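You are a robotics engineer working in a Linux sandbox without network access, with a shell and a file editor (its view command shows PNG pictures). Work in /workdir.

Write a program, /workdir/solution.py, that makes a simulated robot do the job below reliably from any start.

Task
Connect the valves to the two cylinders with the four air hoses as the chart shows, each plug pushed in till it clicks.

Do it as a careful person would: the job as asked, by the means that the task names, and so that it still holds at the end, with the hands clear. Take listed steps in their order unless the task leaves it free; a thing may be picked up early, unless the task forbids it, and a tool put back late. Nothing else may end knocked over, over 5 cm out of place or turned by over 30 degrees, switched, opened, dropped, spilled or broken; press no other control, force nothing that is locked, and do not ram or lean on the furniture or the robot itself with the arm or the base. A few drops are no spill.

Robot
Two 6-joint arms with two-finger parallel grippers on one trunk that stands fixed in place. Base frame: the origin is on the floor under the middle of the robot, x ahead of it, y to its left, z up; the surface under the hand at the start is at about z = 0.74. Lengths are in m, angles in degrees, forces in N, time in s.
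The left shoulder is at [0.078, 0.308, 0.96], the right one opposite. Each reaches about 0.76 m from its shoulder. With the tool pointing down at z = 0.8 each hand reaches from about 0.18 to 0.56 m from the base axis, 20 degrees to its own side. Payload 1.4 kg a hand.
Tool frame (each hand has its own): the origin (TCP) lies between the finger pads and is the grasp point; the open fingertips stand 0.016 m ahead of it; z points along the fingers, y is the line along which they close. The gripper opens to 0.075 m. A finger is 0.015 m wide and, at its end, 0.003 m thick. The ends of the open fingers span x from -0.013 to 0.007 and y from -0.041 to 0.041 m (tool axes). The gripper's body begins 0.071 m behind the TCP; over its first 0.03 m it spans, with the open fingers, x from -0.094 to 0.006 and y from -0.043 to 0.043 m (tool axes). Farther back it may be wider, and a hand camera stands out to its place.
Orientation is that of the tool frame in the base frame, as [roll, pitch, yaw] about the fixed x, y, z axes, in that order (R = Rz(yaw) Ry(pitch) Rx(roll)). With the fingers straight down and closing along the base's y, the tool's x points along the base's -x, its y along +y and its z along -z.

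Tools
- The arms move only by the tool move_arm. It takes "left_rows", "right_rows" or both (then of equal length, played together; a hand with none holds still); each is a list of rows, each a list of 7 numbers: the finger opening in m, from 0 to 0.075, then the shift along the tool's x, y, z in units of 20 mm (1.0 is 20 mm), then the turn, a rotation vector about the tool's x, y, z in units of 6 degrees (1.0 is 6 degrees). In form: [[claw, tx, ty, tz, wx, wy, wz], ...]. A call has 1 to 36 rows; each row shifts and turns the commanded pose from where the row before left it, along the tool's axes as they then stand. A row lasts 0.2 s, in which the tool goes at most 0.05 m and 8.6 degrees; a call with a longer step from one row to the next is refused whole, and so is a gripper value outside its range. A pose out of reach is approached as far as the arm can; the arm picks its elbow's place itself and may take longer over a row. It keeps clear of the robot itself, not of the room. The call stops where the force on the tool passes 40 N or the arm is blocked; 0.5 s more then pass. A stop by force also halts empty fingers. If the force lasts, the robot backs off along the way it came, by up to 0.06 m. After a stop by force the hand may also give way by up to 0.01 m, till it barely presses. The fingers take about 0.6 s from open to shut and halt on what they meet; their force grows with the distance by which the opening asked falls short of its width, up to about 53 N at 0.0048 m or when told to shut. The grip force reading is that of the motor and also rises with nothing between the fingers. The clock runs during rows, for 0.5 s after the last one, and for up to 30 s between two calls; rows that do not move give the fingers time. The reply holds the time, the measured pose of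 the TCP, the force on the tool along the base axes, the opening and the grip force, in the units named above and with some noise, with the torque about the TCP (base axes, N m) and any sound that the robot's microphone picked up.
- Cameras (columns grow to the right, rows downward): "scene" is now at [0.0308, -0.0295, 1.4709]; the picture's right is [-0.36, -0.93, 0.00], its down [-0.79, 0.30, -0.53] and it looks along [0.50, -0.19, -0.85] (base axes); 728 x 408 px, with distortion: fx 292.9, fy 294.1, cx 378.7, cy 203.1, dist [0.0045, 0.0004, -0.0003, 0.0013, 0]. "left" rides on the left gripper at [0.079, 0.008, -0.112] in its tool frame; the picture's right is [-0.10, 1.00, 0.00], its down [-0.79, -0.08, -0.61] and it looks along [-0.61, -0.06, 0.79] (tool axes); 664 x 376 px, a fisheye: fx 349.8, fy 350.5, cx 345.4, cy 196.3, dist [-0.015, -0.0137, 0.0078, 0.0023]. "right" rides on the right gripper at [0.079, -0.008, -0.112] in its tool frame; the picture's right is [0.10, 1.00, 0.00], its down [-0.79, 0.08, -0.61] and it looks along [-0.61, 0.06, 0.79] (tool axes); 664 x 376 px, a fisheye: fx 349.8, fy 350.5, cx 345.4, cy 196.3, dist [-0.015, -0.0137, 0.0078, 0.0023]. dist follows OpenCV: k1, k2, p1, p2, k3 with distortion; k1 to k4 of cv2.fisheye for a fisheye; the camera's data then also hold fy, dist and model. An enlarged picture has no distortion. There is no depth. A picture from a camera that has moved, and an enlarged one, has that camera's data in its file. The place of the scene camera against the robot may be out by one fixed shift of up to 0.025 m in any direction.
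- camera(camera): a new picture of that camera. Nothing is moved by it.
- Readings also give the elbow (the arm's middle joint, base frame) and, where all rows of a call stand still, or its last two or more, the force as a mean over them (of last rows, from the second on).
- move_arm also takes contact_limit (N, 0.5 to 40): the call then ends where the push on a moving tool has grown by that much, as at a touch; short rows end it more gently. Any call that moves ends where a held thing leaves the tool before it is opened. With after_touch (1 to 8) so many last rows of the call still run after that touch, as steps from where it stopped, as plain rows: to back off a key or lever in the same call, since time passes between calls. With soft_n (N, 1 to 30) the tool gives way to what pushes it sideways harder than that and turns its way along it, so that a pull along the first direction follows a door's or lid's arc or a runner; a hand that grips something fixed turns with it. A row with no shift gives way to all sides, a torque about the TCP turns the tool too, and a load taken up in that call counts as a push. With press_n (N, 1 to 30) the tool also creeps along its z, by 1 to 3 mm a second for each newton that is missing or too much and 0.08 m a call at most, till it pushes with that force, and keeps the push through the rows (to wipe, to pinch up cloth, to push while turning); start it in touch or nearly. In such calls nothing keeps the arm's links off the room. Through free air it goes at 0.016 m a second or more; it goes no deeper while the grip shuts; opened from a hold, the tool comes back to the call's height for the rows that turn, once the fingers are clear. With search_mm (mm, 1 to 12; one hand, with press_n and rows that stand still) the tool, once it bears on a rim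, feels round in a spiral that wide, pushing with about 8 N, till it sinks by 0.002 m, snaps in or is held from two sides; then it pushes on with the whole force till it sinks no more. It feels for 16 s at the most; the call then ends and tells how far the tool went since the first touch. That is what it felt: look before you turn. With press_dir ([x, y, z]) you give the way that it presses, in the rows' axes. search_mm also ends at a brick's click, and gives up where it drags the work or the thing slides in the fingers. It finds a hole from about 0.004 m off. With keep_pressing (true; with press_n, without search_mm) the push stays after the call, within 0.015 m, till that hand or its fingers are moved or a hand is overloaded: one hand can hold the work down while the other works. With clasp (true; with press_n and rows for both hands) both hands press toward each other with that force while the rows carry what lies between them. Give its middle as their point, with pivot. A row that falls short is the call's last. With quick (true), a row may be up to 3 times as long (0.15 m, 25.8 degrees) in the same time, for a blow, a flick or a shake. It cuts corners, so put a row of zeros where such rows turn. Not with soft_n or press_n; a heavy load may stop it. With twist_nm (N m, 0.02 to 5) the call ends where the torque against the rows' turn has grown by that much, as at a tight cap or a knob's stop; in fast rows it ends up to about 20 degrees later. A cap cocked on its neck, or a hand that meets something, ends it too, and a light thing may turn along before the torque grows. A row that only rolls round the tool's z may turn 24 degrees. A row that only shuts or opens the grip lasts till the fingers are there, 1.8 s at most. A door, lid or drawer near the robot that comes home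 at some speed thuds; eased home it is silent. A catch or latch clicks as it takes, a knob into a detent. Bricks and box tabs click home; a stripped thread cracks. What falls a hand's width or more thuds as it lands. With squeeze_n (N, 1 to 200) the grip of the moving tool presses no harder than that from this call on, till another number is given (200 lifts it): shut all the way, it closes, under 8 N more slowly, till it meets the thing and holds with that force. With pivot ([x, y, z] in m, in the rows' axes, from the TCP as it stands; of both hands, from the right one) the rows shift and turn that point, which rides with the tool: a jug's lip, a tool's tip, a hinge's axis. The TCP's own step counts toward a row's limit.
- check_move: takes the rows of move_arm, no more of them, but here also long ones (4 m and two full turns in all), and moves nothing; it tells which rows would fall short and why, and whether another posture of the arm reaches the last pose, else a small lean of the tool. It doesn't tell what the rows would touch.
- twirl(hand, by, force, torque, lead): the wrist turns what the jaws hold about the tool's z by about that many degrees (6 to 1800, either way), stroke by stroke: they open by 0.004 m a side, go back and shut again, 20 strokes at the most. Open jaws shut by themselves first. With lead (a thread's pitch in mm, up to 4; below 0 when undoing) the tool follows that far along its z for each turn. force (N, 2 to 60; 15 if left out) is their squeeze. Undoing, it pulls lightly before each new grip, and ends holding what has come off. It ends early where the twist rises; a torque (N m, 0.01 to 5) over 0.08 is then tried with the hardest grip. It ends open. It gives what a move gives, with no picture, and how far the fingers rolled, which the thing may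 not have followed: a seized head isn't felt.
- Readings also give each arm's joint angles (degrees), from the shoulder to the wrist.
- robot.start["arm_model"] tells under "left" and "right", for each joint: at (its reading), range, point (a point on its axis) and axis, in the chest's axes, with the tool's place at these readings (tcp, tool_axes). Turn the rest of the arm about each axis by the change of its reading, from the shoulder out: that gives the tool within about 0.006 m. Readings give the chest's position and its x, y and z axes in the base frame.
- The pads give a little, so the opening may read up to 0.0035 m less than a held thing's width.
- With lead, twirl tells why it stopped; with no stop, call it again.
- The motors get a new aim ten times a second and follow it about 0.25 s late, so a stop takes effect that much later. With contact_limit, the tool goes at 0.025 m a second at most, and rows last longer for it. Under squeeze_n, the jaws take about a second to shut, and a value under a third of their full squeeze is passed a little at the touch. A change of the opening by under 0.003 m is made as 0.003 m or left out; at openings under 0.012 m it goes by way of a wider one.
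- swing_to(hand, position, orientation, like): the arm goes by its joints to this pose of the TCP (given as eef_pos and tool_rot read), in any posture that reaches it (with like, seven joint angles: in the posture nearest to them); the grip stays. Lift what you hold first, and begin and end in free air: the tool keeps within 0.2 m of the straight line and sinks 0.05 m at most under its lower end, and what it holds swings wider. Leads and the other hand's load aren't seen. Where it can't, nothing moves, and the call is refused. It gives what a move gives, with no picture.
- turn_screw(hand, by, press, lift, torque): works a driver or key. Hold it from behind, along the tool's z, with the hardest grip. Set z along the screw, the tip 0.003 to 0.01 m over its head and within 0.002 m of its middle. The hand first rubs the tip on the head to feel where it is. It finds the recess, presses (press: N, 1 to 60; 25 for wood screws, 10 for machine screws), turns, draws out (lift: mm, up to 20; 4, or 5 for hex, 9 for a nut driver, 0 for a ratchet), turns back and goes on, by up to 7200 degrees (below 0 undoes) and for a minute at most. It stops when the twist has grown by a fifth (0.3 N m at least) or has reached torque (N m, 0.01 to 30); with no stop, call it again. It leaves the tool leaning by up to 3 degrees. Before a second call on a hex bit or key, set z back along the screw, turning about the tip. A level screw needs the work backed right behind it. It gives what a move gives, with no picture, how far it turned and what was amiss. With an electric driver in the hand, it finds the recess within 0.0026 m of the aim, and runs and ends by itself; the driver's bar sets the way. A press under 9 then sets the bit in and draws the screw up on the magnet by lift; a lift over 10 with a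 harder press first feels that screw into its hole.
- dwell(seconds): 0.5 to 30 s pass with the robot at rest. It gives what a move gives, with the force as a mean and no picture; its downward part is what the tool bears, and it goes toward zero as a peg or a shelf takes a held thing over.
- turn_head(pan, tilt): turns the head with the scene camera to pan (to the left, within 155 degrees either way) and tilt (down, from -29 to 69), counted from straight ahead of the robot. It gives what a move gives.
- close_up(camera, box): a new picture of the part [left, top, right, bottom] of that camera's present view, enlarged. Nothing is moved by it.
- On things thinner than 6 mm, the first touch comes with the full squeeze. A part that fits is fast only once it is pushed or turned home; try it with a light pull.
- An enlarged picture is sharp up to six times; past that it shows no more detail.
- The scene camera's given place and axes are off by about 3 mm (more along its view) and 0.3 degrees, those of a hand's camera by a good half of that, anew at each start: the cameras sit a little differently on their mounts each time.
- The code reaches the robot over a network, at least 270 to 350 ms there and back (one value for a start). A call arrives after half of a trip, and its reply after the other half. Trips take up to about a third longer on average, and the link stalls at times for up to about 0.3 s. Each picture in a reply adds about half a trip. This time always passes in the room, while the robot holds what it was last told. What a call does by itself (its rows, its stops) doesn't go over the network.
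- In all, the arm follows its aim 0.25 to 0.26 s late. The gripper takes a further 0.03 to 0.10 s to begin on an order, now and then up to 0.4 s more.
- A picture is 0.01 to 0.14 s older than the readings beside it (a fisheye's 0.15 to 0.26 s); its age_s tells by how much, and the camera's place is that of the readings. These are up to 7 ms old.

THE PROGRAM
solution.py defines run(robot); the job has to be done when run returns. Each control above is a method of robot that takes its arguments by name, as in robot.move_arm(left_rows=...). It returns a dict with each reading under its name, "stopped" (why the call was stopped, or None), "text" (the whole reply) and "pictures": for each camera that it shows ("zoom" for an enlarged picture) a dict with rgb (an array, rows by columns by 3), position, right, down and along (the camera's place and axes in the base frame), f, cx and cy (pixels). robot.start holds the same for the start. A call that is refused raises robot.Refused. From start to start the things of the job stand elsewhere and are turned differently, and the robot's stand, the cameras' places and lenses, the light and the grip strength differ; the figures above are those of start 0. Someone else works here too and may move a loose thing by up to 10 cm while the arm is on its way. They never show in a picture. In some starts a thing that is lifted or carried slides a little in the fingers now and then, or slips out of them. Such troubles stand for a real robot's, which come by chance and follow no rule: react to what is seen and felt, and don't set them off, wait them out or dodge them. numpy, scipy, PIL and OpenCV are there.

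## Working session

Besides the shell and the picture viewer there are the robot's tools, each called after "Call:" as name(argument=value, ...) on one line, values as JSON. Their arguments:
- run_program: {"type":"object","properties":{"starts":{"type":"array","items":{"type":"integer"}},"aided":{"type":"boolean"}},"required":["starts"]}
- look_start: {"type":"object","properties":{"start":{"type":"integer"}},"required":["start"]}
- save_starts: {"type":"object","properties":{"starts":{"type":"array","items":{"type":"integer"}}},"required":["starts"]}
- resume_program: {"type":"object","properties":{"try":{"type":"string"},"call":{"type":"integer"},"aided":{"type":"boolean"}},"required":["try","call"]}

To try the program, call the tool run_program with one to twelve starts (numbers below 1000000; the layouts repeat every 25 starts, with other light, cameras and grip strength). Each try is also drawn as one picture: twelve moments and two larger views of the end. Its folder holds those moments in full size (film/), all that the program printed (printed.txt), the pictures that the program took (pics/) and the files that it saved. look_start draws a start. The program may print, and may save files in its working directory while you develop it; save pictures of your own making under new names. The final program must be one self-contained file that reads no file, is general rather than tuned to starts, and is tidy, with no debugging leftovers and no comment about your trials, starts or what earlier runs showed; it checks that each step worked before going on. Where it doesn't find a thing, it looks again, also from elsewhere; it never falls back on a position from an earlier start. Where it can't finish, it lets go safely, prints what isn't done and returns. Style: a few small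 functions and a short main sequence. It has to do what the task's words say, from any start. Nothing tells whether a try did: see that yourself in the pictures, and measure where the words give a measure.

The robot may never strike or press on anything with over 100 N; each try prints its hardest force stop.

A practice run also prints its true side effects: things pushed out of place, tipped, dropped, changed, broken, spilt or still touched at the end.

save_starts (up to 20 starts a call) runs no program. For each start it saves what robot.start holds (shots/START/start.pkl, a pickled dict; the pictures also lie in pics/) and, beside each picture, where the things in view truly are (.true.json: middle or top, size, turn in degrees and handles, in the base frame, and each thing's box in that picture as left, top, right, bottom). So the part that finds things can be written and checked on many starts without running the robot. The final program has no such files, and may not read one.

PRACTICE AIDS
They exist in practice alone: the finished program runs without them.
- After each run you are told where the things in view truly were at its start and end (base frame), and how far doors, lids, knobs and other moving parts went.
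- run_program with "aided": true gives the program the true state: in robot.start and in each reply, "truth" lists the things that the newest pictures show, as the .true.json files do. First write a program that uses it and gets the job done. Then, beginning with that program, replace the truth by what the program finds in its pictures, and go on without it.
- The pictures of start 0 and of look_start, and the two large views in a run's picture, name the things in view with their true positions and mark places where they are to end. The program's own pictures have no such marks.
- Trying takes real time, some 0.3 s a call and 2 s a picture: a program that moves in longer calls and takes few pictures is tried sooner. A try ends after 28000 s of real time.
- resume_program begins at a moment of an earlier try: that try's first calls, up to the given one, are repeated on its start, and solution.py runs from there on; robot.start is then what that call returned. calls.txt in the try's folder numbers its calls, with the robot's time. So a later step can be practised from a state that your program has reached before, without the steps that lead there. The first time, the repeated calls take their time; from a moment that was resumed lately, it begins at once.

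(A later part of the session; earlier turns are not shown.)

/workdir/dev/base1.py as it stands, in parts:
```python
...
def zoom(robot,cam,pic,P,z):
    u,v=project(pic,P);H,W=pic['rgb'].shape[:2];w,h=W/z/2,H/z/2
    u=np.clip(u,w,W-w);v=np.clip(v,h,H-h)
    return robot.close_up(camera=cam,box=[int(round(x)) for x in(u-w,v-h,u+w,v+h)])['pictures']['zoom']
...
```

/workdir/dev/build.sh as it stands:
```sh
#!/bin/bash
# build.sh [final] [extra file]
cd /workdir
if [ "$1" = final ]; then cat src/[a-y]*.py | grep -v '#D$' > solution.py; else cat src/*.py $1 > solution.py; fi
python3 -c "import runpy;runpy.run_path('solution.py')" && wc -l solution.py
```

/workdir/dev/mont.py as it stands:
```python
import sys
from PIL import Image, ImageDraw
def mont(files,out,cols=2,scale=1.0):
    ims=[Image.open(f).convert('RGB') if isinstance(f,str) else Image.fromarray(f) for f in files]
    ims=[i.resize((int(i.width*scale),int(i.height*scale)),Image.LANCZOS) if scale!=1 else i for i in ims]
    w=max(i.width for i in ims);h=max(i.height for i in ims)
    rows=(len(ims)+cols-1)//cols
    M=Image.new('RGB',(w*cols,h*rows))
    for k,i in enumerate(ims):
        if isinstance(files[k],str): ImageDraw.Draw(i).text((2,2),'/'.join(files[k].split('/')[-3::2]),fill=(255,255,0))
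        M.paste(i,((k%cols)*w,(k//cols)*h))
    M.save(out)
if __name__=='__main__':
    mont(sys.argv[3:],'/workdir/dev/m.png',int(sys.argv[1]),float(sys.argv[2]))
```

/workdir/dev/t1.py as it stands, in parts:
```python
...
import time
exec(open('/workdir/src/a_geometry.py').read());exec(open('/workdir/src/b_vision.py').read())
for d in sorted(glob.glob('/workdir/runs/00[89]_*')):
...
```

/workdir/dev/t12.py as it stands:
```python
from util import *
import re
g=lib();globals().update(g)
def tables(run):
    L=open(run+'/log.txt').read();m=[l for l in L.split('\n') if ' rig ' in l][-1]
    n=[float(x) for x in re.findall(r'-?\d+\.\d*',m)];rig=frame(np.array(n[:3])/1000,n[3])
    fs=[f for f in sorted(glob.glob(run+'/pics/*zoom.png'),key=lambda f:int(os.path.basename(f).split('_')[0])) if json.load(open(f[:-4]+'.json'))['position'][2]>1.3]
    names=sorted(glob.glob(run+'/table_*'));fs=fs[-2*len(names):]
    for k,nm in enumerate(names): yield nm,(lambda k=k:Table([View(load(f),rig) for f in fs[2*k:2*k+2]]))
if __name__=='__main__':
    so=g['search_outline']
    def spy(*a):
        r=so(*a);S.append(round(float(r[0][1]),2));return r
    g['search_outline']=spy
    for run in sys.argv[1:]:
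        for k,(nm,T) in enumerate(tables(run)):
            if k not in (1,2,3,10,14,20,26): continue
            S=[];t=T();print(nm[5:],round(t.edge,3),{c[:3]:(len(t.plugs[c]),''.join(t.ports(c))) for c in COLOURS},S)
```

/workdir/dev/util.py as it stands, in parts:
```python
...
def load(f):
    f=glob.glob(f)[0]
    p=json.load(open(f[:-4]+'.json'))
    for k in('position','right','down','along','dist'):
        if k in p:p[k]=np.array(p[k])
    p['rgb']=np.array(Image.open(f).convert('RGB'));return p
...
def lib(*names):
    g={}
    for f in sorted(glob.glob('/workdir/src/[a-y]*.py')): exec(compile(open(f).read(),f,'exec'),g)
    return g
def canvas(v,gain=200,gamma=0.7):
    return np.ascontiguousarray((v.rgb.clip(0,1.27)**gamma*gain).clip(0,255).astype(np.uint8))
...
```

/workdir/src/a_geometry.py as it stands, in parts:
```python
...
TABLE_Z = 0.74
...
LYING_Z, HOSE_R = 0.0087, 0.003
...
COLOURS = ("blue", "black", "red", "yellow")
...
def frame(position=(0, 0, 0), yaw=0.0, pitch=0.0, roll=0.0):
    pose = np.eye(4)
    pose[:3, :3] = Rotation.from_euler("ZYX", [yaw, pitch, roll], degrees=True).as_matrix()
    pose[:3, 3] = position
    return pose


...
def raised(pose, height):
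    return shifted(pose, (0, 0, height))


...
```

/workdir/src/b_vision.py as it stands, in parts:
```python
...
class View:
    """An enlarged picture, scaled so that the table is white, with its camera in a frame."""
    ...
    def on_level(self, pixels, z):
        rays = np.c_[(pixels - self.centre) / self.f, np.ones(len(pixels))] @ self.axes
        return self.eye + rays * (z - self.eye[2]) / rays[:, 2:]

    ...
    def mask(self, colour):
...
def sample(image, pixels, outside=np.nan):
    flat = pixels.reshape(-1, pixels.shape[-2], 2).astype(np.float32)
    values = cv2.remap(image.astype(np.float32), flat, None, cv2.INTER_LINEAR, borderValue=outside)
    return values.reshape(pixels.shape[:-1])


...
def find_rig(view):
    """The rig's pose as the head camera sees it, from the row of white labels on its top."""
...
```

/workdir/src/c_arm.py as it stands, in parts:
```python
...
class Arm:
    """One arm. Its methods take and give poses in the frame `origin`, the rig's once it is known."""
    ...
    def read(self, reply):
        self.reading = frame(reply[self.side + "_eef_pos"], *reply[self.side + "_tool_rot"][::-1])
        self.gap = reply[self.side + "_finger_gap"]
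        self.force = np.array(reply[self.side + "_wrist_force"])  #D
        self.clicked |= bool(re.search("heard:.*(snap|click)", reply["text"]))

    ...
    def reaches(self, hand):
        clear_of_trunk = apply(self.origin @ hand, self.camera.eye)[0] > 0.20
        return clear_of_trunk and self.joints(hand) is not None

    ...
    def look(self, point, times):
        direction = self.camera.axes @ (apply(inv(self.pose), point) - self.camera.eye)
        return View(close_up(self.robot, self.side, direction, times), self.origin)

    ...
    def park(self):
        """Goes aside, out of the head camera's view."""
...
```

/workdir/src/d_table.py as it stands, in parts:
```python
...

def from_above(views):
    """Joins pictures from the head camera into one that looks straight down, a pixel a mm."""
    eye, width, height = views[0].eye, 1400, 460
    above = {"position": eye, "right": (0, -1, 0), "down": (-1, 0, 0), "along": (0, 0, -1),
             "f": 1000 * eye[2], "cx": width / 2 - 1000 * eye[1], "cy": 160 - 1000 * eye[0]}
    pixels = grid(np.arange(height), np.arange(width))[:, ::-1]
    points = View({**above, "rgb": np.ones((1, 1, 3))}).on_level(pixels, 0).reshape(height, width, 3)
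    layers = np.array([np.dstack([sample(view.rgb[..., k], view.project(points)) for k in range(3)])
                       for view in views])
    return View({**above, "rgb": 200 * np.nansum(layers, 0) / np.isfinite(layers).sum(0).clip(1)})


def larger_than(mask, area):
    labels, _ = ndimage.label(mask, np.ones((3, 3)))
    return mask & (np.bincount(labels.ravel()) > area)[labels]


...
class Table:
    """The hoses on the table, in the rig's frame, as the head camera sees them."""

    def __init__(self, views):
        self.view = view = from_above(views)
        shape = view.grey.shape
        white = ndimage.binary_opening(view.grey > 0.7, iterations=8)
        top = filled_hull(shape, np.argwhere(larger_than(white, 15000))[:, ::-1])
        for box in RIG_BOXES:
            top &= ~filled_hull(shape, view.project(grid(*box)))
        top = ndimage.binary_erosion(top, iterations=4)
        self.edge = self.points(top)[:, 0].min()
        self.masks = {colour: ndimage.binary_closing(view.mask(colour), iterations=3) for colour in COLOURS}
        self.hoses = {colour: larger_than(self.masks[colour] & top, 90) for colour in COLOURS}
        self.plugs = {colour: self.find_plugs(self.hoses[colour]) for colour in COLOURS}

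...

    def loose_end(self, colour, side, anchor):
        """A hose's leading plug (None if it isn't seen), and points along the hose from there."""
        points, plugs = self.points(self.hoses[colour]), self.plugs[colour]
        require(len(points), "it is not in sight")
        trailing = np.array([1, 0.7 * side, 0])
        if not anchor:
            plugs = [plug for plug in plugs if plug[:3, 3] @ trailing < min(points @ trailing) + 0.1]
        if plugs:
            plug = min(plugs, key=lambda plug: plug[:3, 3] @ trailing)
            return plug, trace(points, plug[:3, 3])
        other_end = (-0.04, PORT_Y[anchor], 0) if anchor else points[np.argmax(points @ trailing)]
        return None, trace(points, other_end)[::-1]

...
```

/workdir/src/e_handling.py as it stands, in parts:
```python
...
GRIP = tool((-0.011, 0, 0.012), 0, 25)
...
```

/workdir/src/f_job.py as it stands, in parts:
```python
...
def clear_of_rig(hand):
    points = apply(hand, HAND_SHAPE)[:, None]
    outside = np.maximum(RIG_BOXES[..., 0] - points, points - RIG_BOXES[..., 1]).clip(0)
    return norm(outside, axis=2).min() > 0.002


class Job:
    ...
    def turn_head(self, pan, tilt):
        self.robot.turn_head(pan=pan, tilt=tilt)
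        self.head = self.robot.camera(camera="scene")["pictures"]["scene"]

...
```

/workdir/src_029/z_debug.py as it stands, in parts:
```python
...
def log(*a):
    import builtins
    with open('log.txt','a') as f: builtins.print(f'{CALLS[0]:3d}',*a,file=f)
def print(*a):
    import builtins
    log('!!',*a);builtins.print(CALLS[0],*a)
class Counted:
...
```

View /workdir/dev/m.png

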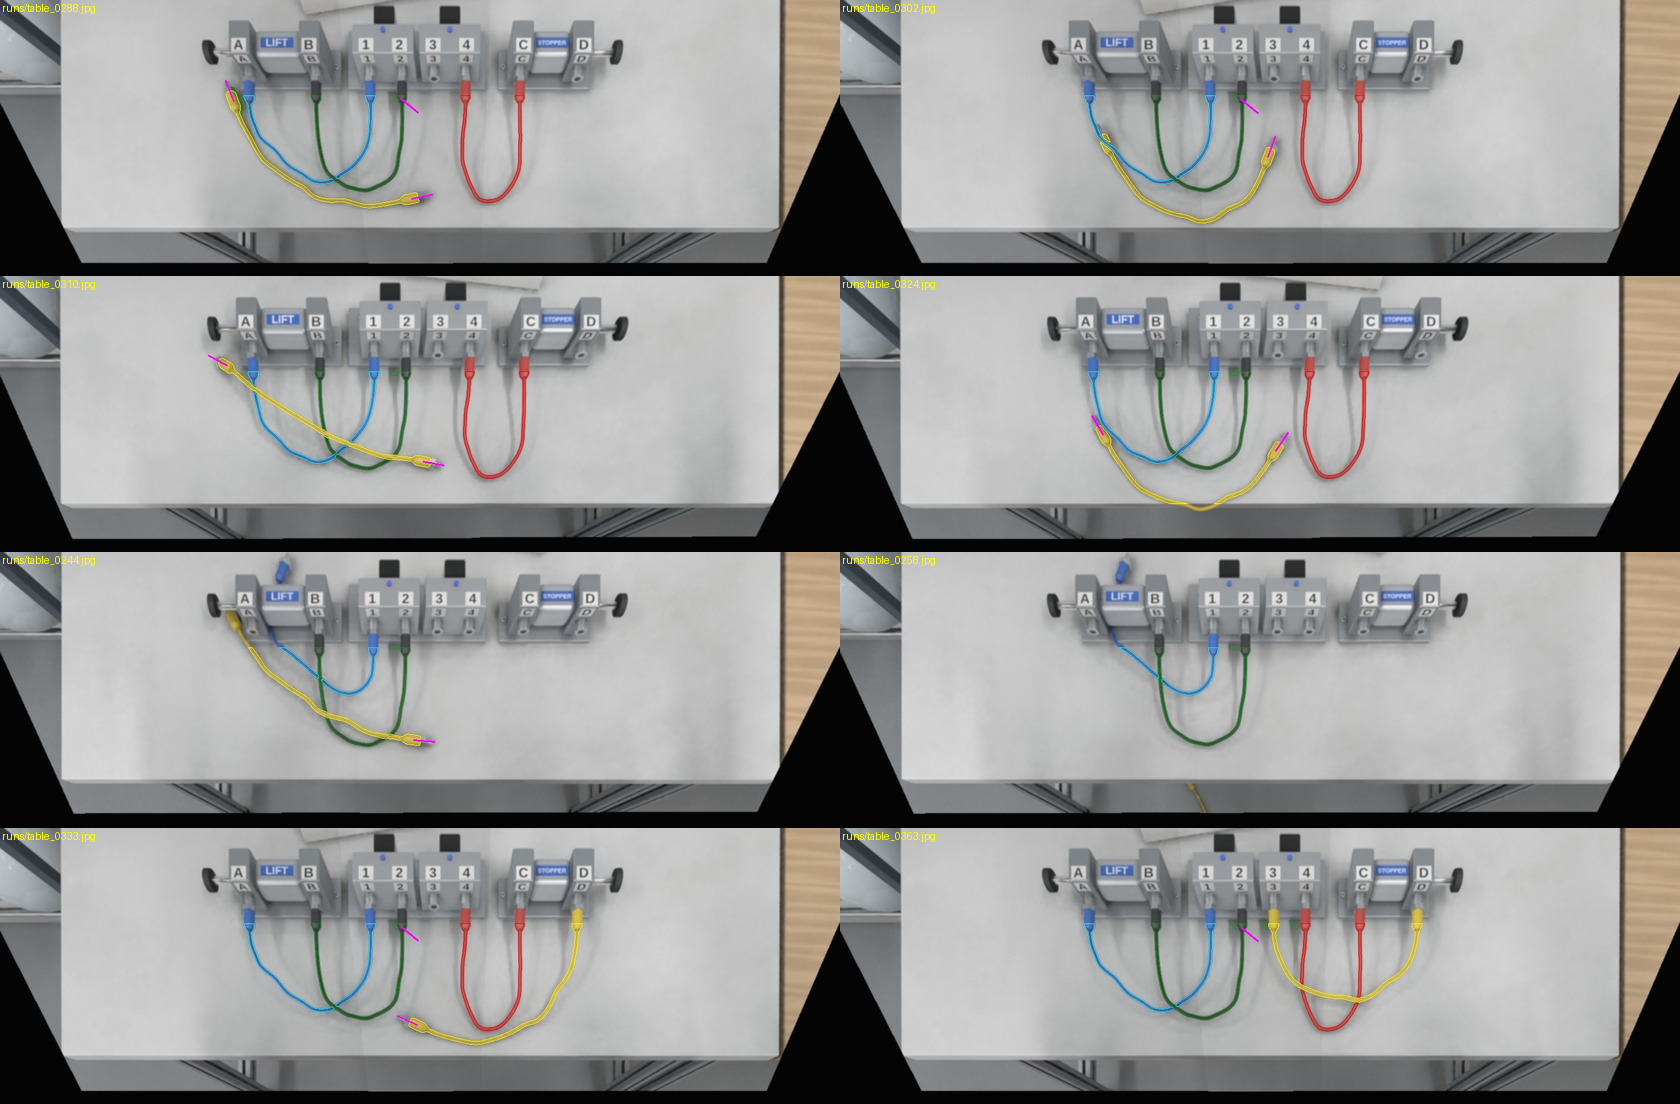

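```bash
cd /workdir && cat dev/t20.py; ls shots | head; cat > dev/t21.py <<'EOF'
from util import *
g=lib();globals().update(g)
class R: pass
r=R();r.start=pickle.load(open(glob.glob('shots/*/start.pkl')[0],'rb'))
L,Ra=Arm(r,'left'),Arm(r,'right')
for oy in(-0.09,0,0.06):
    L.origin=Ra.origin=frame((0.477,oy,0.74))
    print('rig y',oy)
    for x in(-0.065,-0.08,-0.095,-0.11,-0.165):
        for y in (-0.02,):
            print(x,y,' '.join(f"{t}:{'L' if L.reaches(frame((x,y,LYING_Z),-t)@GRIP) else '-'}{'R' if all(Ra.reaches(raised(frame((x,y,LYING_Z),-t)@GRIP,h)) for h in (0,0.12)) else '-'}{'c' if clear_of_rig(frame((x,y,LYING_Z),-t)@GRIP) else '-'}" for t in range(0,120,10)))
EOF
python3 dev/t21.py
```

```text
from t12 import *
def show(p): return f"{(p[:3,3]*1000).round(1)} {angles(p).round(1)}"
def clearance(hand,boxes):
    points = apply(hand, HAND_SHAPE)[:, None]
    outside = norm(np.maximum(boxes[..., 0] - points, points - boxes[..., 1]).clip(0),axis=2)
    i,j=np.unravel_index(outside.argmin(),outside.shape)
    return round(outside.min()*1000,1),points[i,0].round(3),int(j)
for run,k,c in (('runs/030_start2',0,'blue'),('runs/030_start12',13,'yellow'),('runs/030_start18',0,'yellow'),('runs/030_start11',0,'yellow')):
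    nm,T=list(tables(run))[k];t=T();print(nm)
    for p in t.plugs[c]:
        print(show(p))
        for gr in [GRIP,*OTHER_GRIPS]: print('   ',clearance(p@gr,RIG_BOXES),clearance(p@gr,np.array([[(-0.04,0),(0.255,0.275),(0.032,0.052)]])))
0
1
10
11
12
13
14
15
16
17
rig y -0.09
-0.065 -0.02 0:LRc 10:LRc 20:LRc 30:LRc 40:LRc 50:LRc 60:LRc 70:LRc 80:L-c 90:L-c 100:L-c 110:L-c
-0.08 -0.02 0:LRc 10:LRc 20:LRc 30:LRc 40:LRc 50:LRc 60:LRc 70:LRc 80:L-c 90:L-c 100:L-c 110:L-c
-0.095 -0.02 0:LRc 10:LRc 20:LRc 30:LRc 40:LRc 50:LRc 60:LRc 70:LRc 80:L-c 90:L-c 100:L-c 110:L-c
-0.11 -0.02 0:LRc 10:LRc 20:LRc 30:LRc 40:LRc 50:LRc 60:LRc 70:LRc 80:L-c 90:L-c 100:L-c 110:L-c
-0.165 -0.02 0:--c 10:--c 20:--c 30:L-c 40:LRc 50:LRc 60:LRc 70:L-c 80:L-c 90:L-c 100:L-c 110:L-c
rig y 0
-0.065 -0.02 0:LRc 10:LRc 20:LRc 30:LRc 40:LRc 50:LRc 60:LRc 70:L-c 80:L-c 90:L-c 100:L-c 110:L-c
-0.08 -0.02 0:LRc 10:LRc 20:LRc 30:LRc 40:LRc 50:LRc 60:LRc 70:L-c 80:L-c 90:L-c 100:L-c 110:L-c
-0.095 -0.02 0:LRc 10:LRc 20:LRc 30:LRc 40:LRc 50:LRc 60:LRc 70:L-c 80:L-c 90:L-c 100:L-c 110:L-c
-0.11 -0.02 0:LRc 10:LRc 20:LRc 30:LRc 40:LRc 50:LRc 60:LRc 70:L-c 80:L-c 90:L-c 100:L-c 110:L-c
-0.165 -0.02 0:--c 10:--c 20:--c 30:L-c 40:LRc 50:LRc 60:L-c 70:L-c 80:L-c 90:L-c 100:L-c 110:L-c
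rig y 0.06
-0.065 -0.02 0:LRc 10:LRc 20:LRc 30:LRc 40:LRc 50:L-c 60:L-c 70:L-c 80:L-c 90:L-c 100:L-c 110:L-c
-0.08 -0.02 0:LRc 10:LRc 20:LRc 30:LRc 40:LRc 50:L-c 60:L-c 70:L-c 80:L-c 90:L-c 100:L-c 110:L-c
-0.095 -0.02 0:LRc 10:LRc 20:LRc 30:LRc 40:LRc 50:LRc 60:L-c 70:L-c 80:L-c 90:L-c 100:L-c 110:L-c
-0.11 -0.02 0:LRc 10:LRc 20:LRc 30:LRc 40:LRc 50:LRc 60:L-c 70:L-c 80:L-c 90:L-c 100:L-c 110:L-c
-0.165 -0.02 0:--c 10:--c 20:--c 30:L-c 40:LRc 50:LRc 60:L-c 70:L-c 80:L-c 90:L-c 100:L-c 110:L-c
```

```bash
cd /workdir && cp -r src src_030 && python3 - <<'EOF'
import re
def sub(f,a,b):
    s=open(f).read();assert s.count(a)==1,(f,a,s.count(a));open(f,'w').write(s.replace(a,b))
f='src/d_table.py'
sub(f,'''def from_above(views):
    """Joins pictures from the head camera into one that looks straight down, a pixel a mm."""
    eye, width, height = views[0].eye, 1400, 460
''','''def from_above(views, ahead):
    """Joins pictures from the head camera into one that looks straight down, a pixel a mm."""
    eye, width, height = views[0].eye, 1400, round(1000 * (ahead + 0.3))
''')
sub(f,'"cy": 160 - 1000 * eye[0]}','"cy": 1000 * (ahead - eye[0])}')
sub(f,'''    def __init__(self, views):
        self.view = view = from_above(views)
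''','''    def __init__(self, views, ahead=0.16):
        self.view = view = from_above(views, ahead)
''')
sub(f,'''    def loose_end(self''','''    def crossings(self, upper, lower):
        """How often one hose cuts the picture of another in two."""
        labels, count = ndimage.label(larger_than(self.view.mask(lower) & self.hoses[lower], 90))
        pieces = [np.argwhere(labels == label + 1)[:, ::-1] for label in range(count)]
        cover, cuts = ndimage.binary_dilation(self.hoses[upper]), 0
        for one, other in itertools.combinations(pieces, 2):
            apart, nearest = cKDTree(other).query(one)
            gap = np.linspace(one[apart.argmin()], other[nearest[apart.argmin()]], 20)
            if apart.min() < 60 and sample(cover, gap).mean() > 0: log("   cut", upper, lower, apart.min().round(), sample(cover, gap).mean().round(2), gap[10].round())  #D
            cuts += apart.min() < 60 and sample(cover, gap).mean() > 0.35
        return cuts

    def loose_end(self''')
EOF
cat > dev/t22.py <<'EOF'
from util import *
g=lib();g['log']=print;globals().update(g)
R=pickle.load(open('dev/rigs.pkl','rb'))
runs=sorted(glob.glob('runs/00[89]_*'),key=lambda r:int(r.split('start')[1]))
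ims=[]
for r in runs:
    n=int(r.split('start')[1])
    if len(sys.argv)>1 and str(n) not in sys.argv[1:]: continue
    fs=sorted(glob.glob(r+'/pics/*zoom.png'))
    rig=R['/workdir/'+r];rig=rig[0] if isinstance(rig,tuple) else rig
    vs=[View(load(f),rig) for f in fs]
    if n==2: print([(round(v.f),v.on_level(np.array([[364,204.]]),0).round(2)) for v in vs])
    t=Table(vs,0.34)
    print(n,[(a,b) for a,b in itertools.permutations(COLOURS,2) if t.crossings(a,b)])
EOF
python3 dev/t22.py 2 11 12 17 18 19 22
```

```text
[(567, array([[0.07, 0.08, 0.  ]])), (1001, array([[-0.05,  0.29, -0.  ]])), (1004, array([[-0.05, -0.28,  0.  ]])), (1663, array([[0.03, 0.18, 0.  ]])), (1666, array([[ 0.03, -0.17,  0.  ]])), (934, array([[ 0.37, -0.01,  0.  ]]))]
   cut blue yellow 14.0 0.7 [333. 275.]
2 [('blue', 'yellow')]
   cut blue yellow 27.0 0.51 [292. 138.]
   cut black red 17.0 0.86 [1022.  363.]
   cut red black 28.0 0.14 [997. 128.]
11 [('blue', 'yellow'), ('black', 'red')]
   cut blue yellow 18.0 0.64 [362. 192.]
   cut black blue 44.0 0.24 [456.  72.]
12 [('blue', 'yellow')]
17 []
18 []
   cut red black 13.0 0.91 [1085.  209.]
19 [('red', 'black')]
   cut black red 46.0 0.3 [1044.  291.]
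22 []
```

```bash
cd /workdir && cat > dev/x_survey.py <<'EOF'
def run(robot):
    import pickle
    job=Job(Counted(robot))
    for a in job.arms: a.park()
    job.turn_head(0,55)
    job.rig,h=find_rig(job.look((0.52,0,TABLE_Z),1.2))
    pickle.dump(job.rig,open('rig.pkl','wb'))
    for x,w in ((0.0,0.45),(0.18,0.45)):
        for y in (0.36,-0.36): job.look((x,y,0),w)
EOF
dev/build.sh dev/x_survey.py
```

```text
1071 solution.py
```

Call:
run_program(starts=[102,110,111,112,117,118,119,122,142,143])

```text
start 102: the program ran to its end; ended at 11 s after 9 calls; force stops 0; side effects: none; picture: runs/031_start102/film.png
truly, at the start (base frame, m): blue air hose middle [0.592, 0.273, 0.746]; blue hose plug middle [0.441, 0.177, 0.749], turned 148.0 degrees; blue hose plug middle [0.772, 0.258, 0.749], turned -120.0 degrees; black air hose middle [0.47, -0.384, 0.75]; black hose plug middle [0.319, -0.284, 0.749], turned 33.0 degrees; black hose plug middle [0.653, -0.385, 0.749], turned -67.0 degrees; yellow air hose middle [0.519, 0.256, 0.744]; yellow hose plug middle [0.352, 0.192, 0.749], turned 137.0 degrees; yellow hose plug middle [0.695, 0.209, 0.749], turned -128.0 degrees; red air hose middle [0.597, -0.464, 0.744]; red hose plug middle [0.431, -0.389, 0.749], turned 42.0 degrees; red hose plug middle [0.777, -0.436, 0.749], turned -58.0 degrees
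truly, at the end (base frame, m): blue air hose middle [0.592, 0.273, 0.746]; blue hose plug middle [0.441, 0.177, 0.749], turned 148.0 degrees; blue hose plug middle [0.772, 0.258, 0.749], turned -120.0 degrees; black air hose middle [0.47, -0.384, 0.75]; black hose plug middle [0.319, -0.284, 0.749], turned 33.0 degrees; black hose plug middle [0.653, -0.385, 0.749], turned -67.0 degrees; yellow air hose middle [0.519, 0.256, 0.744]; yellow hose plug middle [0.352, 0.192, 0.749], turned 137.0 degrees; yellow hose plug middle [0.695, 0.209, 0.749], turned -128.0 degrees; red air hose middle [0.597, -0.464, 0.744]; red hose plug middle [0.431, -0.389, 0.749], turned 42.0 degrees; red hose plug middle [0.777, -0.436, 0.749], turned -58.0 degrees

start 110: the program ran to its end; ended at 11 s after 9 calls; force stops 0; side effects: none; picture: runs/031_start110/film.png
truly, at the start (base frame, m): blue air hose middle [0.585, 0.421, 0.755]; blue hose plug middle [0.408, 0.392, 0.749], turned 124.0 degrees; blue hose plug middle [0.755, 0.358, 0.749], turned -136.0 degrees; black air hose middle [0.59, -0.347, 0.746]; black hose plug middle [0.422, -0.283, 0.749], turned 43.0 degrees; black hose plug middle [0.761, -0.294, 0.749], turned -47.0 degrees; yellow air hose middle [0.522, 0.492, 0.744]; yellow hose plug middle [0.341, 0.473, 0.749], turned 119.0 degrees; yellow hose plug middle [0.684, 0.407, 0.749], turned -141.0 degrees; red air hose middle [0.561, -0.37, 0.744]; red hose plug middle [0.382, -0.369, 0.749], turned 66.0 degrees; red hose plug middle [0.701, -0.26, 0.749], turned -25.0 degrees; gauge beam middle [0.498, -0.728, 0.748], turned 0.0 degrees
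truly, at the end (base frame, m): blue air hose middle [0.585, 0.421, 0.755]; blue hose plug middle [0.408, 0.392, 0.749], turned 124.0 degrees; blue hose plug middle [0.755, 0.358, 0.749], turned -136.0 degrees; black air hose middle [0.59, -0.347, 0.746]; black hose plug middle [0.422, -0.283, 0.749], turned 43.0 degrees; black hose plug middle [0.761, -0.294, 0.749], turned -47.0 degrees; yellow air hose middle [0.522, 0.492, 0.744]; yellow hose plug middle [0.341, 0.473, 0.749], turned 119.0 degrees; yellow hose plug middle [0.684, 0.407, 0.749], turned -141.0 degrees; red air hose middle [0.561, -0.37, 0.744]; red hose plug middle [0.382, -0.369, 0.749], turned 66.0 degrees; red hose plug middle [0.701, -0.26, 0.749], turned -25.0 degrees; gauge beam middle [0.498, -0.728, 0.748], turned 0.0 degrees

start 111: the program ran to its end; ended at 13 s after 9 calls; force stops 0; side effects: none; picture: runs/031_start111/film.png
truly, at the start (base frame, m): blue air hose middle [0.63, 0.304, 0.746]; blue hose plug middle [0.45, 0.279, 0.749], turned 122.0 degrees; blue hose plug middle [0.792, 0.223, 0.749], turned -141.0 degrees; black air hose middle [0.53, -0.423, 0.747]; black hose plug middle [0.385, -0.321, 0.749], turned 29.0 degrees; black hose plug middle [0.705, -0.404, 0.749], turned -55.0 degrees; yellow air hose middle [0.573, 0.279, 0.744]; yellow hose plug middle [0.427, 0.166, 0.749], turned 151.0 degrees; yellow hose plug middle [0.759, 0.319, 0.749], turned -91.0 degrees; red air hose middle [0.486, -0.398, 0.744]; red hose plug middle [0.322, -0.318, 0.749], turned 38.0 degrees; red hose plug middle [0.671, -0.382, 0.749], turned -66.0 degrees; hose chart middle [0.693, -0.132, 0.873], turned -94.0 degrees
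truly, at the end (base frame, m): blue air hose middle [0.63, 0.304, 0.746]; blue hose plug middle [0.45, 0.279, 0.749], turned 122.0 degrees; blue hose plug middle [0.792, 0.223, 0.749], turned -141.0 degrees; black air hose middle [0.53, -0.423, 0.747]; black hose plug middle [0.385, -0.321, 0.749], turned 29.0 degrees; black hose plug middle [0.705, -0.404, 0.749], turned -55.0 degrees; yellow air hose middle [0.573, 0.279, 0.744]; yellow hose plug middle [0.427, 0.166, 0.749], turned 151.0 degrees; yellow hose plug middle [0.759, 0.319, 0.749], turned -91.0 degrees; red air hose middle [0.486, -0.398, 0.744]; red hose plug middle [0.322, -0.318, 0.749], turned 38.0 degrees; red hose plug middle [0.671, -0.382, 0.749], turned -66.0 degrees

start 112: the program ran to its end; ended at 13 s after 9 calls; force stops 0; side effects: none; picture: runs/031_start112/film.png
truly, at the start (base frame, m): blue air hose middle [0.561, 0.281, 0.746]; blue hose plug middle [0.392, 0.222, 0.749], turned 135.0 degrees; blue hose plug middle [0.735, 0.228, 0.749], turned -130.0 degrees; black air hose middle [0.546, -0.344, 0.744]; black hose plug middle [0.368, -0.306, 0.749], turned 55.0 degrees; black hose plug middle [0.716, -0.277, 0.749], turned -45.0 degrees; yellow air hose middle [0.602, 0.278, 0.744]; yellow hose plug middle [0.428, 0.22, 0.749], turned 130.0 degrees; red air hose middle [0.544, -0.46, 0.744]; red hose plug middle [0.362, -0.447, 0.749], turned 62.0 degrees
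truly, at the end (base frame, m): blue air hose middle [0.561, 0.281, 0.746]; blue hose plug middle [0.392, 0.222, 0.749], turned 135.0 degrees; blue hose plug middle [0.735, 0.228, 0.749], turned -130.0 degrees; black air hose middle [0.546, -0.344, 0.744]; black hose plug middle [0.368, -0.306, 0.749], turned 55.0 degrees; black hose plug middle [0.716, -0.277, 0.749], turned -45.0 degrees; yellow air hose middle [0.602, 0.278, 0.744]; yellow hose plug middle [0.428, 0.22, 0.749], turned 130.0 degrees; yellow hose plug middle [0.778, 0.232, 0.749], turned -130.0 degrees; red air hose middle [0.544, -0.46, 0.744]; red hose plug middle [0.362, -0.447, 0.749], turned 62.0 degrees; red hose plug middle [0.703, -0.371, 0.749], turned -37.0 degrees

start 117: the program ran to its end; ended at 14 s after 9 calls; force stops 0; side effects: none; picture: runs/031_start117/film.png
truly, at the start (base frame, m): blue air hose middle [0.587, 0.346, 0.744]; blue hose plug middle [0.419, 0.277, 0.749], turned 136.0 degrees; black air hose middle [0.609, -0.37, 0.744]; black hose plug middle [0.435, -0.314, 0.749], turned 49.0 degrees; yellow air hose middle [0.548, 0.436, 0.744]; yellow hose plug middle [0.372, 0.387, 0.749], turned 129.0 degrees; yellow hose plug middle [0.721, 0.379, 0.749], turned -131.0 degrees; red air hose middle [0.506, -0.397, 0.745]; red hose plug middle [0.339, -0.323, 0.749], turned 43.0 degrees; red hose plug middle [0.685, -0.367, 0.749], turned -58.0 degrees
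truly, at the end (base frame, m): blue air hose middle [0.587, 0.346, 0.744]; blue hose plug middle [0.419, 0.277, 0.749], turned 136.0 degrees; blue hose plug middle [0.766, 0.311, 0.749], turned -125.0 degrees; black air hose middle [0.609, -0.37, 0.744]; black hose plug middle [0.435, -0.314, 0.749], turned 49.0 degrees; black hose plug middle [0.784, -0.321, 0.749], turned -51.0 degrees; yellow air hose middle [0.548, 0.436, 0.744]; yellow hose plug middle [0.372, 0.387, 0.749], turned 129.0 degrees; yellow hose plug middle [0.721, 0.379, 0.749], turned -131.0 degrees; red air hose middle [0.506, -0.397, 0.745]; red hose plug middle [0.339, -0.323, 0.749], turned 43.0 degrees; red hose plug middle [0.685, -0.367, 0.749], turned -58.0 degrees

start 118: the program ran to its end; ended at 11 s after 9 calls; force stops 0; side effects: none; picture: runs/031_start118/film.png
truly, at the start (base frame, m): blue air hose middle [0.513, 0.284, 0.744]; blue hose plug middle [0.335, 0.24, 0.749], turned 128.0 degrees; blue hose plug middle [0.689, 0.229, 0.749], turned -129.0 degrees; black air hose middle [0.576, -0.372, 0.744]; black hose plug middle [0.421, -0.275, 0.749], turned 35.0 degrees; yellow air hose middle [0.566, 0.32, 0.747]; yellow hose plug middle [0.443, 0.2, 0.749], turned 166.0 degrees; yellow hose plug middle [0.74, 0.312, 0.749], turned -120.0 degrees; red air hose middle [0.549, -0.52, 0.744]; red hose plug middle [0.369, -0.495, 0.749], turned 59.0 degrees; red hose plug middle [0.714, -0.442, 0.749], turned -41.0 degrees
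truly, at the end (base frame, m): blue air hose middle [0.513, 0.284, 0.744]; blue hose plug middle [0.335, 0.24, 0.749], turned 128.0 degrees; blue hose plug middle [0.689, 0.229, 0.749], turned -129.0 degrees; black air hose middle [0.576, -0.372, 0.744]; black hose plug middle [0.421, -0.275, 0.749], turned 35.0 degrees; black hose plug middle [0.758, -0.367, 0.749], turned -65.0 degrees; yellow air hose middle [0.566, 0.32, 0.747]; yellow hose plug middle [0.443, 0.2, 0.749], turned 166.0 degrees; yellow hose plug middle [0.74, 0.312, 0.749], turned -120.0 degrees; red air hose middle [0.549, -0.52, 0.744]; red hose plug middle [0.369, -0.495, 0.749], turned 59.0 degrees; red hose plug middle [0.714, -0.442, 0.749], turned -41.0 degrees

start 119: the program ran to its end; ended at 12 s after 9 calls; force stops 0; side effects: none; picture: runs/031_start119/film.png
truly, at the start (base frame, m): blue air hose middle [0.546, 0.212, 0.748]; blue hose plug middle [0.398, 0.111, 0.749], turned 152.0 degrees; blue hose plug middle [0.723, 0.238, 0.749], turned -109.0 degrees; black air hose middle [0.607, -0.404, 0.744]; black hose plug middle [0.435, -0.343, 0.749], turned 48.0 degrees; yellow air hose middle [0.522, 0.423, 0.744]; yellow hose plug middle [0.339, 0.414, 0.749], turned 116.0 degrees; yellow hose plug middle [0.678, 0.328, 0.749], turned -144.0 degrees; red air hose middle [0.552, -0.404, 0.746]; red hose plug middle [0.384, -0.351, 0.749], turned 45.0 degrees; red hose plug middle [0.712, -0.331, 0.749], turned -38.0 degrees
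truly, at the end (base frame, m): blue air hose middle [0.546, 0.212, 0.748]; blue hose plug middle [0.398, 0.111, 0.749], turned 152.0 degrees; blue hose plug middle [0.723, 0.238, 0.749], turned -109.0 degrees; black air hose middle [0.607, -0.404, 0.744]; black hose plug middle [0.435, -0.343, 0.749], turned 48.0 degrees; black hose plug middle [0.783, -0.358, 0.749], turned -51.0 degrees; yellow air hose middle [0.522, 0.423, 0.744]; yellow hose plug middle [0.339, 0.414, 0.749], turned 116.0 degrees; yellow hose plug middle [0.678, 0.328, 0.749], turned -144.0 degrees; red air hose middle [0.552, -0.404, 0.746]; red hose plug middle [0.384, -0.351, 0.749], turned 45.0 degrees; red hose plug middle [0.712, -0.331, 0.749], turned -38.0 degrees

start 122: the program ran to its end; ended at 12 s after 9 calls; force stops 0; side effects: none; picture: runs/031_start122/film.png
truly, at the start (base frame, m): blue air hose middle [0.546, 0.301, 0.744]; blue hose plug middle [0.377, 0.232, 0.749], turned 136.0 degrees; blue hose plug middle [0.725, 0.265, 0.749], turned -125.0 degrees; black air hose middle [0.526, -0.355, 0.746]; black hose plug middle [0.36, -0.283, 0.749], turned 41.0 degrees; black hose plug middle [0.707, -0.324, 0.749], turned -59.0 degrees; yellow air hose middle [0.616, 0.428, 0.744]; yellow hose plug middle [0.433, 0.424, 0.749], turned 114.0 degrees; yellow hose plug middle [0.769, 0.329, 0.749], turned -146.0 degrees; red air hose middle [0.576, -0.38, 0.744]; red hose plug middle [0.434, -0.276, 0.749], turned 26.0 degrees; red hose plug middle [0.754, -0.368, 0.749], turned -61.0 degrees
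truly, at the end (base frame, m): blue air hose middle [0.546, 0.301, 0.744]; blue hose plug middle [0.377, 0.232, 0.749], turned 136.0 degrees; blue hose plug middle [0.725, 0.265, 0.749], turned -125.0 degrees; black air hose middle [0.526, -0.355, 0.746]; black hose plug middle [0.36, -0.283, 0.749], turned 41.0 degrees; black hose plug middle [0.707, -0.324, 0.749], turned -59.0 degrees; yellow air hose middle [0.616, 0.428, 0.744]; yellow hose plug middle [0.433, 0.424, 0.749], turned 114.0 degrees; yellow hose plug middle [0.769, 0.329, 0.749], turned -146.0 degrees; red air hose middle [0.576, -0.38, 0.744]; red hose plug middle [0.434, -0.276, 0.749], turned 26.0 degrees; red hose plug middle [0.754, -0.368, 0.749], turned -61.0 degrees

start 142: the program ran to its end; ended at 11 s after 9 calls; force stops 0; side effects: none; picture: runs/031_start142/film.png
truly, at the start (base frame, m): blue air hose middle [0.587, 0.346, 0.744]; blue hose plug middle [0.419, 0.277, 0.749], turned 136.0 degrees; blue hose plug middle [0.766, 0.311, 0.749], turned -125.0 degrees; black air hose middle [0.609, -0.37, 0.744]; black hose plug middle [0.435, -0.314, 0.749], turned 49.0 degrees; black hose plug middle [0.784, -0.321, 0.749], turned -51.0 degrees; yellow air hose middle [0.548, 0.436, 0.744]; yellow hose plug middle [0.372, 0.387, 0.749], turned 129.0 degrees; yellow hose plug middle [0.721, 0.379, 0.749], turned -131.0 degrees; red air hose middle [0.506, -0.397, 0.745]; red hose plug middle [0.339, -0.323, 0.749], turned 43.0 degrees; red hose plug middle [0.685, -0.367, 0.749], turned -58.0 degrees
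truly, at the end (base frame, m): blue air hose middle [0.587, 0.346, 0.744]; blue hose plug middle [0.419, 0.277, 0.749], turned 136.0 degrees; blue hose plug middle [0.766, 0.311, 0.749], turned -125.0 degrees; black air hose middle [0.609, -0.37, 0.744]; black hose plug middle [0.435, -0.314, 0.749], turned 49.0 degrees; black hose plug middle [0.784, -0.321, 0.749], turned -51.0 degrees; yellow air hose middle [0.548, 0.436, 0.744]; yellow hose plug middle [0.372, 0.387, 0.749], turned 129.0 degrees; yellow hose plug middle [0.721, 0.379, 0.749], turned -131.0 degrees; red air hose middle [0.506, -0.397, 0.745]; red hose plug middle [0.339, -0.323, 0.749], turned 43.0 degrees; red hose plug middle [0.685, -0.367, 0.749], turned -58.0 degrees

start 143: the program ran to its end; ended at 12 s after 9 calls; force stops 0; side effects: none; picture: runs/031_start143/film.png
truly, at the start (base frame, m): blue air hose middle [0.513, 0.284, 0.744]; blue hose plug middle [0.335, 0.24, 0.749], turned 128.0 degrees; blue hose plug middle [0.689, 0.229, 0.749], turned -129.0 degrees; black air hose middle [0.576, -0.372, 0.744]; black hose plug middle [0.421, -0.275, 0.749], turned 35.0 degrees; black hose plug middle [0.758, -0.367, 0.749], turned -65.0 degrees; yellow air hose middle [0.566, 0.32, 0.747]; yellow hose plug middle [0.443, 0.2, 0.749], turned 166.0 degrees; yellow hose plug middle [0.74, 0.312, 0.749], turned -120.0 degrees; red air hose middle [0.549, -0.52, 0.744]; red hose plug middle [0.369, -0.495, 0.749], turned 59.0 degrees; red hose plug middle [0.714, -0.442, 0.749], turned -41.0 degrees
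truly, at the end (base frame, m): blue air hose middle [0.513, 0.284, 0.744]; blue hose plug middle [0.335, 0.24, 0.749], turned 128.0 degrees; blue hose plug middle [0.689, 0.229, 0.749], turned -129.0 degrees; black air hose middle [0.576, -0.372, 0.744]; black hose plug middle [0.421, -0.275, 0.749], turned 35.0 degrees; black hose plug middle [0.758, -0.367, 0.749], turned -65.0 degrees; yellow air hose middle [0.566, 0.32, 0.747]; yellow hose plug middle [0.443, 0.2, 0.749], turned 166.0 degrees; yellow hose plug middle [0.74, 0.312, 0.749], turned -120.0 degrees; red air hose middle [0.549, -0.52, 0.744]; red hose plug middle [0.369, -0.495, 0.749], turned 59.0 degrees; red hose plug middle [0.714, -0.442, 0.749], turned -41.0 degrees
```

```bash
cd /workdir && cat > dev/t22.py <<'EOF'
from util import *
g=lib();g['log']=print;globals().update(g)
ims=[]
for r in sorted(glob.glob('runs/031_*')):
    n=int(r.split('start')[1])
    fs=sorted(glob.glob(r+'/pics/*zoom.png'))[1:]
    rig=pickle.load(open(r+'/rig.pkl','rb'))
    t=Table([View(load(f),rig) for f in fs],0.34)
    print(n,[(a,b) for a,b in itertools.permutations(COLOURS,2) if t.crossings(a,b)])
    im=canvas(t.view);im2=im.copy()
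    for c,col in zip(COLOURS,((0,0,255),(0,160,0),(255,0,0),(255,255,0))): im2[t.view.mask(c)&t.hoses[c]]=col
    for side in {2:'lr',10:'lr',11:'lr',12:'l',17:'r',18:'l',19:'r',22:'r'}[n%25]:
        s=np.s_[:480,250:480] if side=='l' else np.s_[:480,920:1150]
        ims.append(np.vstack([im[s],im2[s]]))
mont(ims,'dev/m.png',13,0.65)
EOF
python3 dev/t22.py
```

```text
Traceback (most recent call last):
  File "/workdir/dev/t22.py", line 8, in <module>
    t=Table([View(load(f),rig) for f in fs],0.34)
  File "/workdir/src/d_table.py", line 52, in __init__
    self.plugs = {colour: self.find_plugs(self.hoses[colour]) for colour in COLOURS}
                          ~~~~~~~~~~~~~~~^^^^^^^^^^^^^^^^^^^^
  File "/workdir/src/d_table.py", line 62, in find_plugs
    pose, score = search_outline(view, field, colour_outline, poses, places - places.mean(0))[0]
                  ~~~~~~~~~~~~~~^^^^^^^^^^^^^^^^^^^^^^^^^^^^^^^^^^^^^^^^^^^^^^^^^^^^^^^^^^^^^
  File "/workdir/src/b_vision.py", line 65, in search_outline
    scores = sum(sample(field[k], pixels, 0) * normals[keep, k] for k in (0, 1)).clip(0).mean(1)
             ~~~^^^^^^^^^^^^^^^^^^^^^^^^^^^^^^^^^^^^^^^^^^^^^^^^^^^^^^^^^^^^^^^^
  File "/workdir/src/b_vision.py", line 65, in <genexpr>
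    scores = sum(sample(field[k], pixels, 0) * normals[keep, k] for k in (0, 1)).clip(0).mean(1)
                 ~~~~~~^^^^^^^^^^^^^^^^^^^^^
  File "/workdir/src/b_vision.py", line 48, in sample
    values = cv2.remap(image.astype(np.float32), flat, None, cv2.INTER_LINEAR, borderValue=outside)
cv2.error: OpenCV(4.12.0) /io/opencv/modules/imgproc/src/imgwarp.cpp:1713: error: (-215:Assertion failed) dst.cols < SHRT_MAX && dst.rows < SHRT_MAX && src.cols < SHRT_MAX && src.rows < SHRT_MAX in function 'remap'
```

View /workdir/dev/m.png

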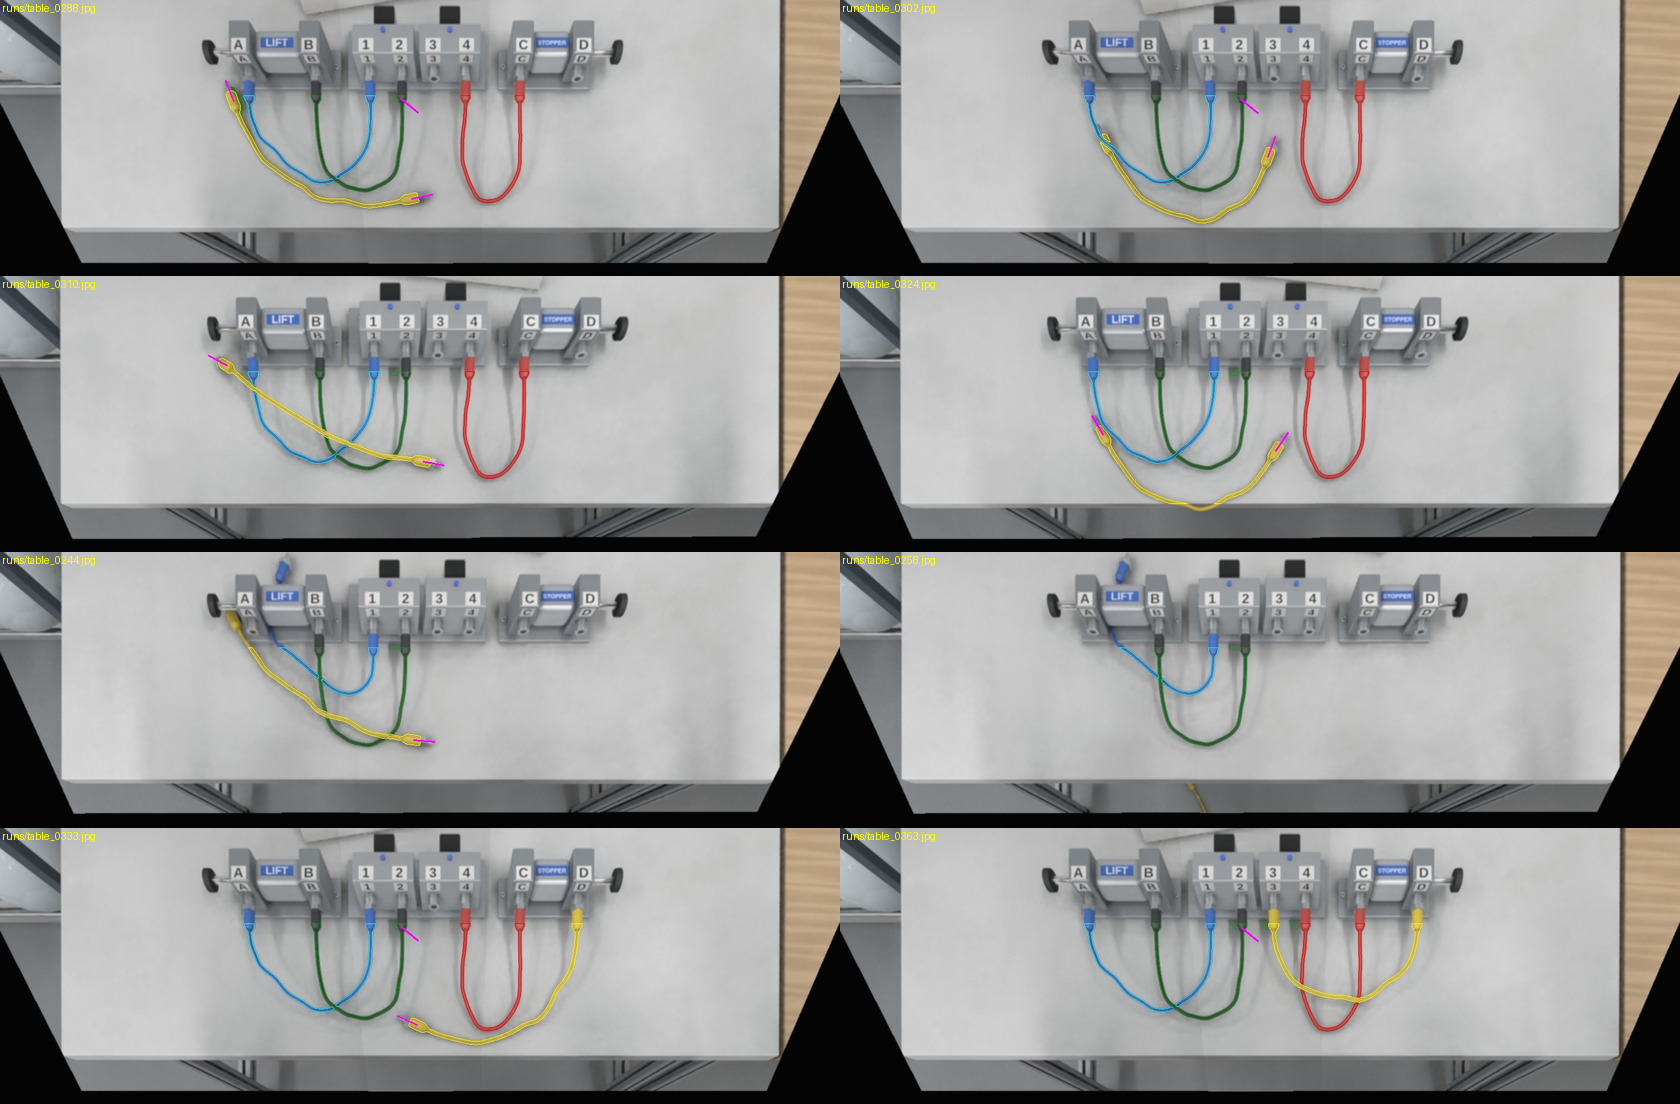

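```bash
cd /workdir && cat > dev/ed.py <<'EOF'
def sub(f,a,b):
    f='/workdir/src/'+dict(a='a_geometry',b='b_vision',c='c_arm',d='d_table',e='e_handling',f='f_job',z='z_debug')[f]+'.py'
    s=open(f).read();assert s.count(a)==1,(f,a,s.count(a));open(f,'w').write(s.replace(a,b))
EOF
cd dev && python3 - <<'EOF'
from ed import sub
sub('d','''    return View({**above, "rgb": 200 * np.nansum(layers, 0) / np.isfinite(layers).sum(0).clip(1)})
''','''    return View({**above, "rgb": 200 * np.ma.masked_invalid(layers).mean(0).filled(0.6)})
''')
sub('d','''        labels, count = ndimage.label(ndimage.distance_transform_edt(mask) > 5.5)
''','''        thick = ndimage.distance_transform_edt(mask) > 5.5
        labels, count = ndimage.label(thick & ~larger_than(thick, 1000))
''')
EOF
cd ..; python3 dev/t22.py && echo ok
```

```text
   cut blue yellow 12.0 0.73 [333. 274.]
102 [('blue', 'yellow')]
   cut blue yellow 9.0 0.84 [333. 132.]
   cut black red 11.0 0.92 [1132.  201.]
110 [('blue', 'yellow'), ('black', 'red')]
   cut blue yellow 16.0 0.73 [294. 136.]
   cut black red 15.0 0.88 [1023.  362.]
111 [('blue', 'yellow'), ('black', 'red')]
   cut blue yellow 14.0 0.72 [362. 192.]
   cut black blue 45.0 0.33 [457.  71.]
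   cut red black 18.0 0.0 [1068.  143.]
112 [('blue', 'yellow')]
   cut red black 52.0 0.67 [1035.  132.]
   cut red black 4.0 0.02 [1060.  204.]
117 [('red', 'black')]
118 []
   cut red black 11.0 1.0 [1084.  210.]
   cut yellow black 1.0 0.16 [254. 208.]
   cut yellow black 14.0 0.26 [251. 213.]
   cut yellow black 1.0 0.5 [247. 218.]
   cut yellow black 1.0 0.5 [222. 288.]
   cut yellow black 9.0 0.55 [221. 291.]
   cut yellow black 11.0 0.51 [220. 292.]
   cut yellow black 13.0 0.68 [220. 293.]
   cut yellow black 1.0 0.5 [219. 295.]
   cut yellow black 4.0 0.35 [219. 296.]
   cut yellow black 5.0 0.5 [218. 296.]
   cut yellow black 1.0 0.16 [218. 297.]
   cut yellow black 3.0 0.34 [218. 297.]
   cut yellow black 1.0 0.5 [217. 298.]
   cut yellow black 1.0 0.16 [215. 351.]
119 [('red', 'black'), ('yellow', 'black')]
   cut black red 13.0 1.0 [1035.  304.]
122 [('black', 'red')]
   cut blue black 48.0 0.3 [313.  84.]
   cut blue black 27.0 0.35 [303. 102.]
   cut blue black 1.0 0.5 [307. 127.]
   cut blue black 32.0 0.34 [296. 117.]
   cut red black 55.0 0.7 [1038.  132.]
142 [('blue', 'black'), ('red', 'black')]
143 []
ok
```

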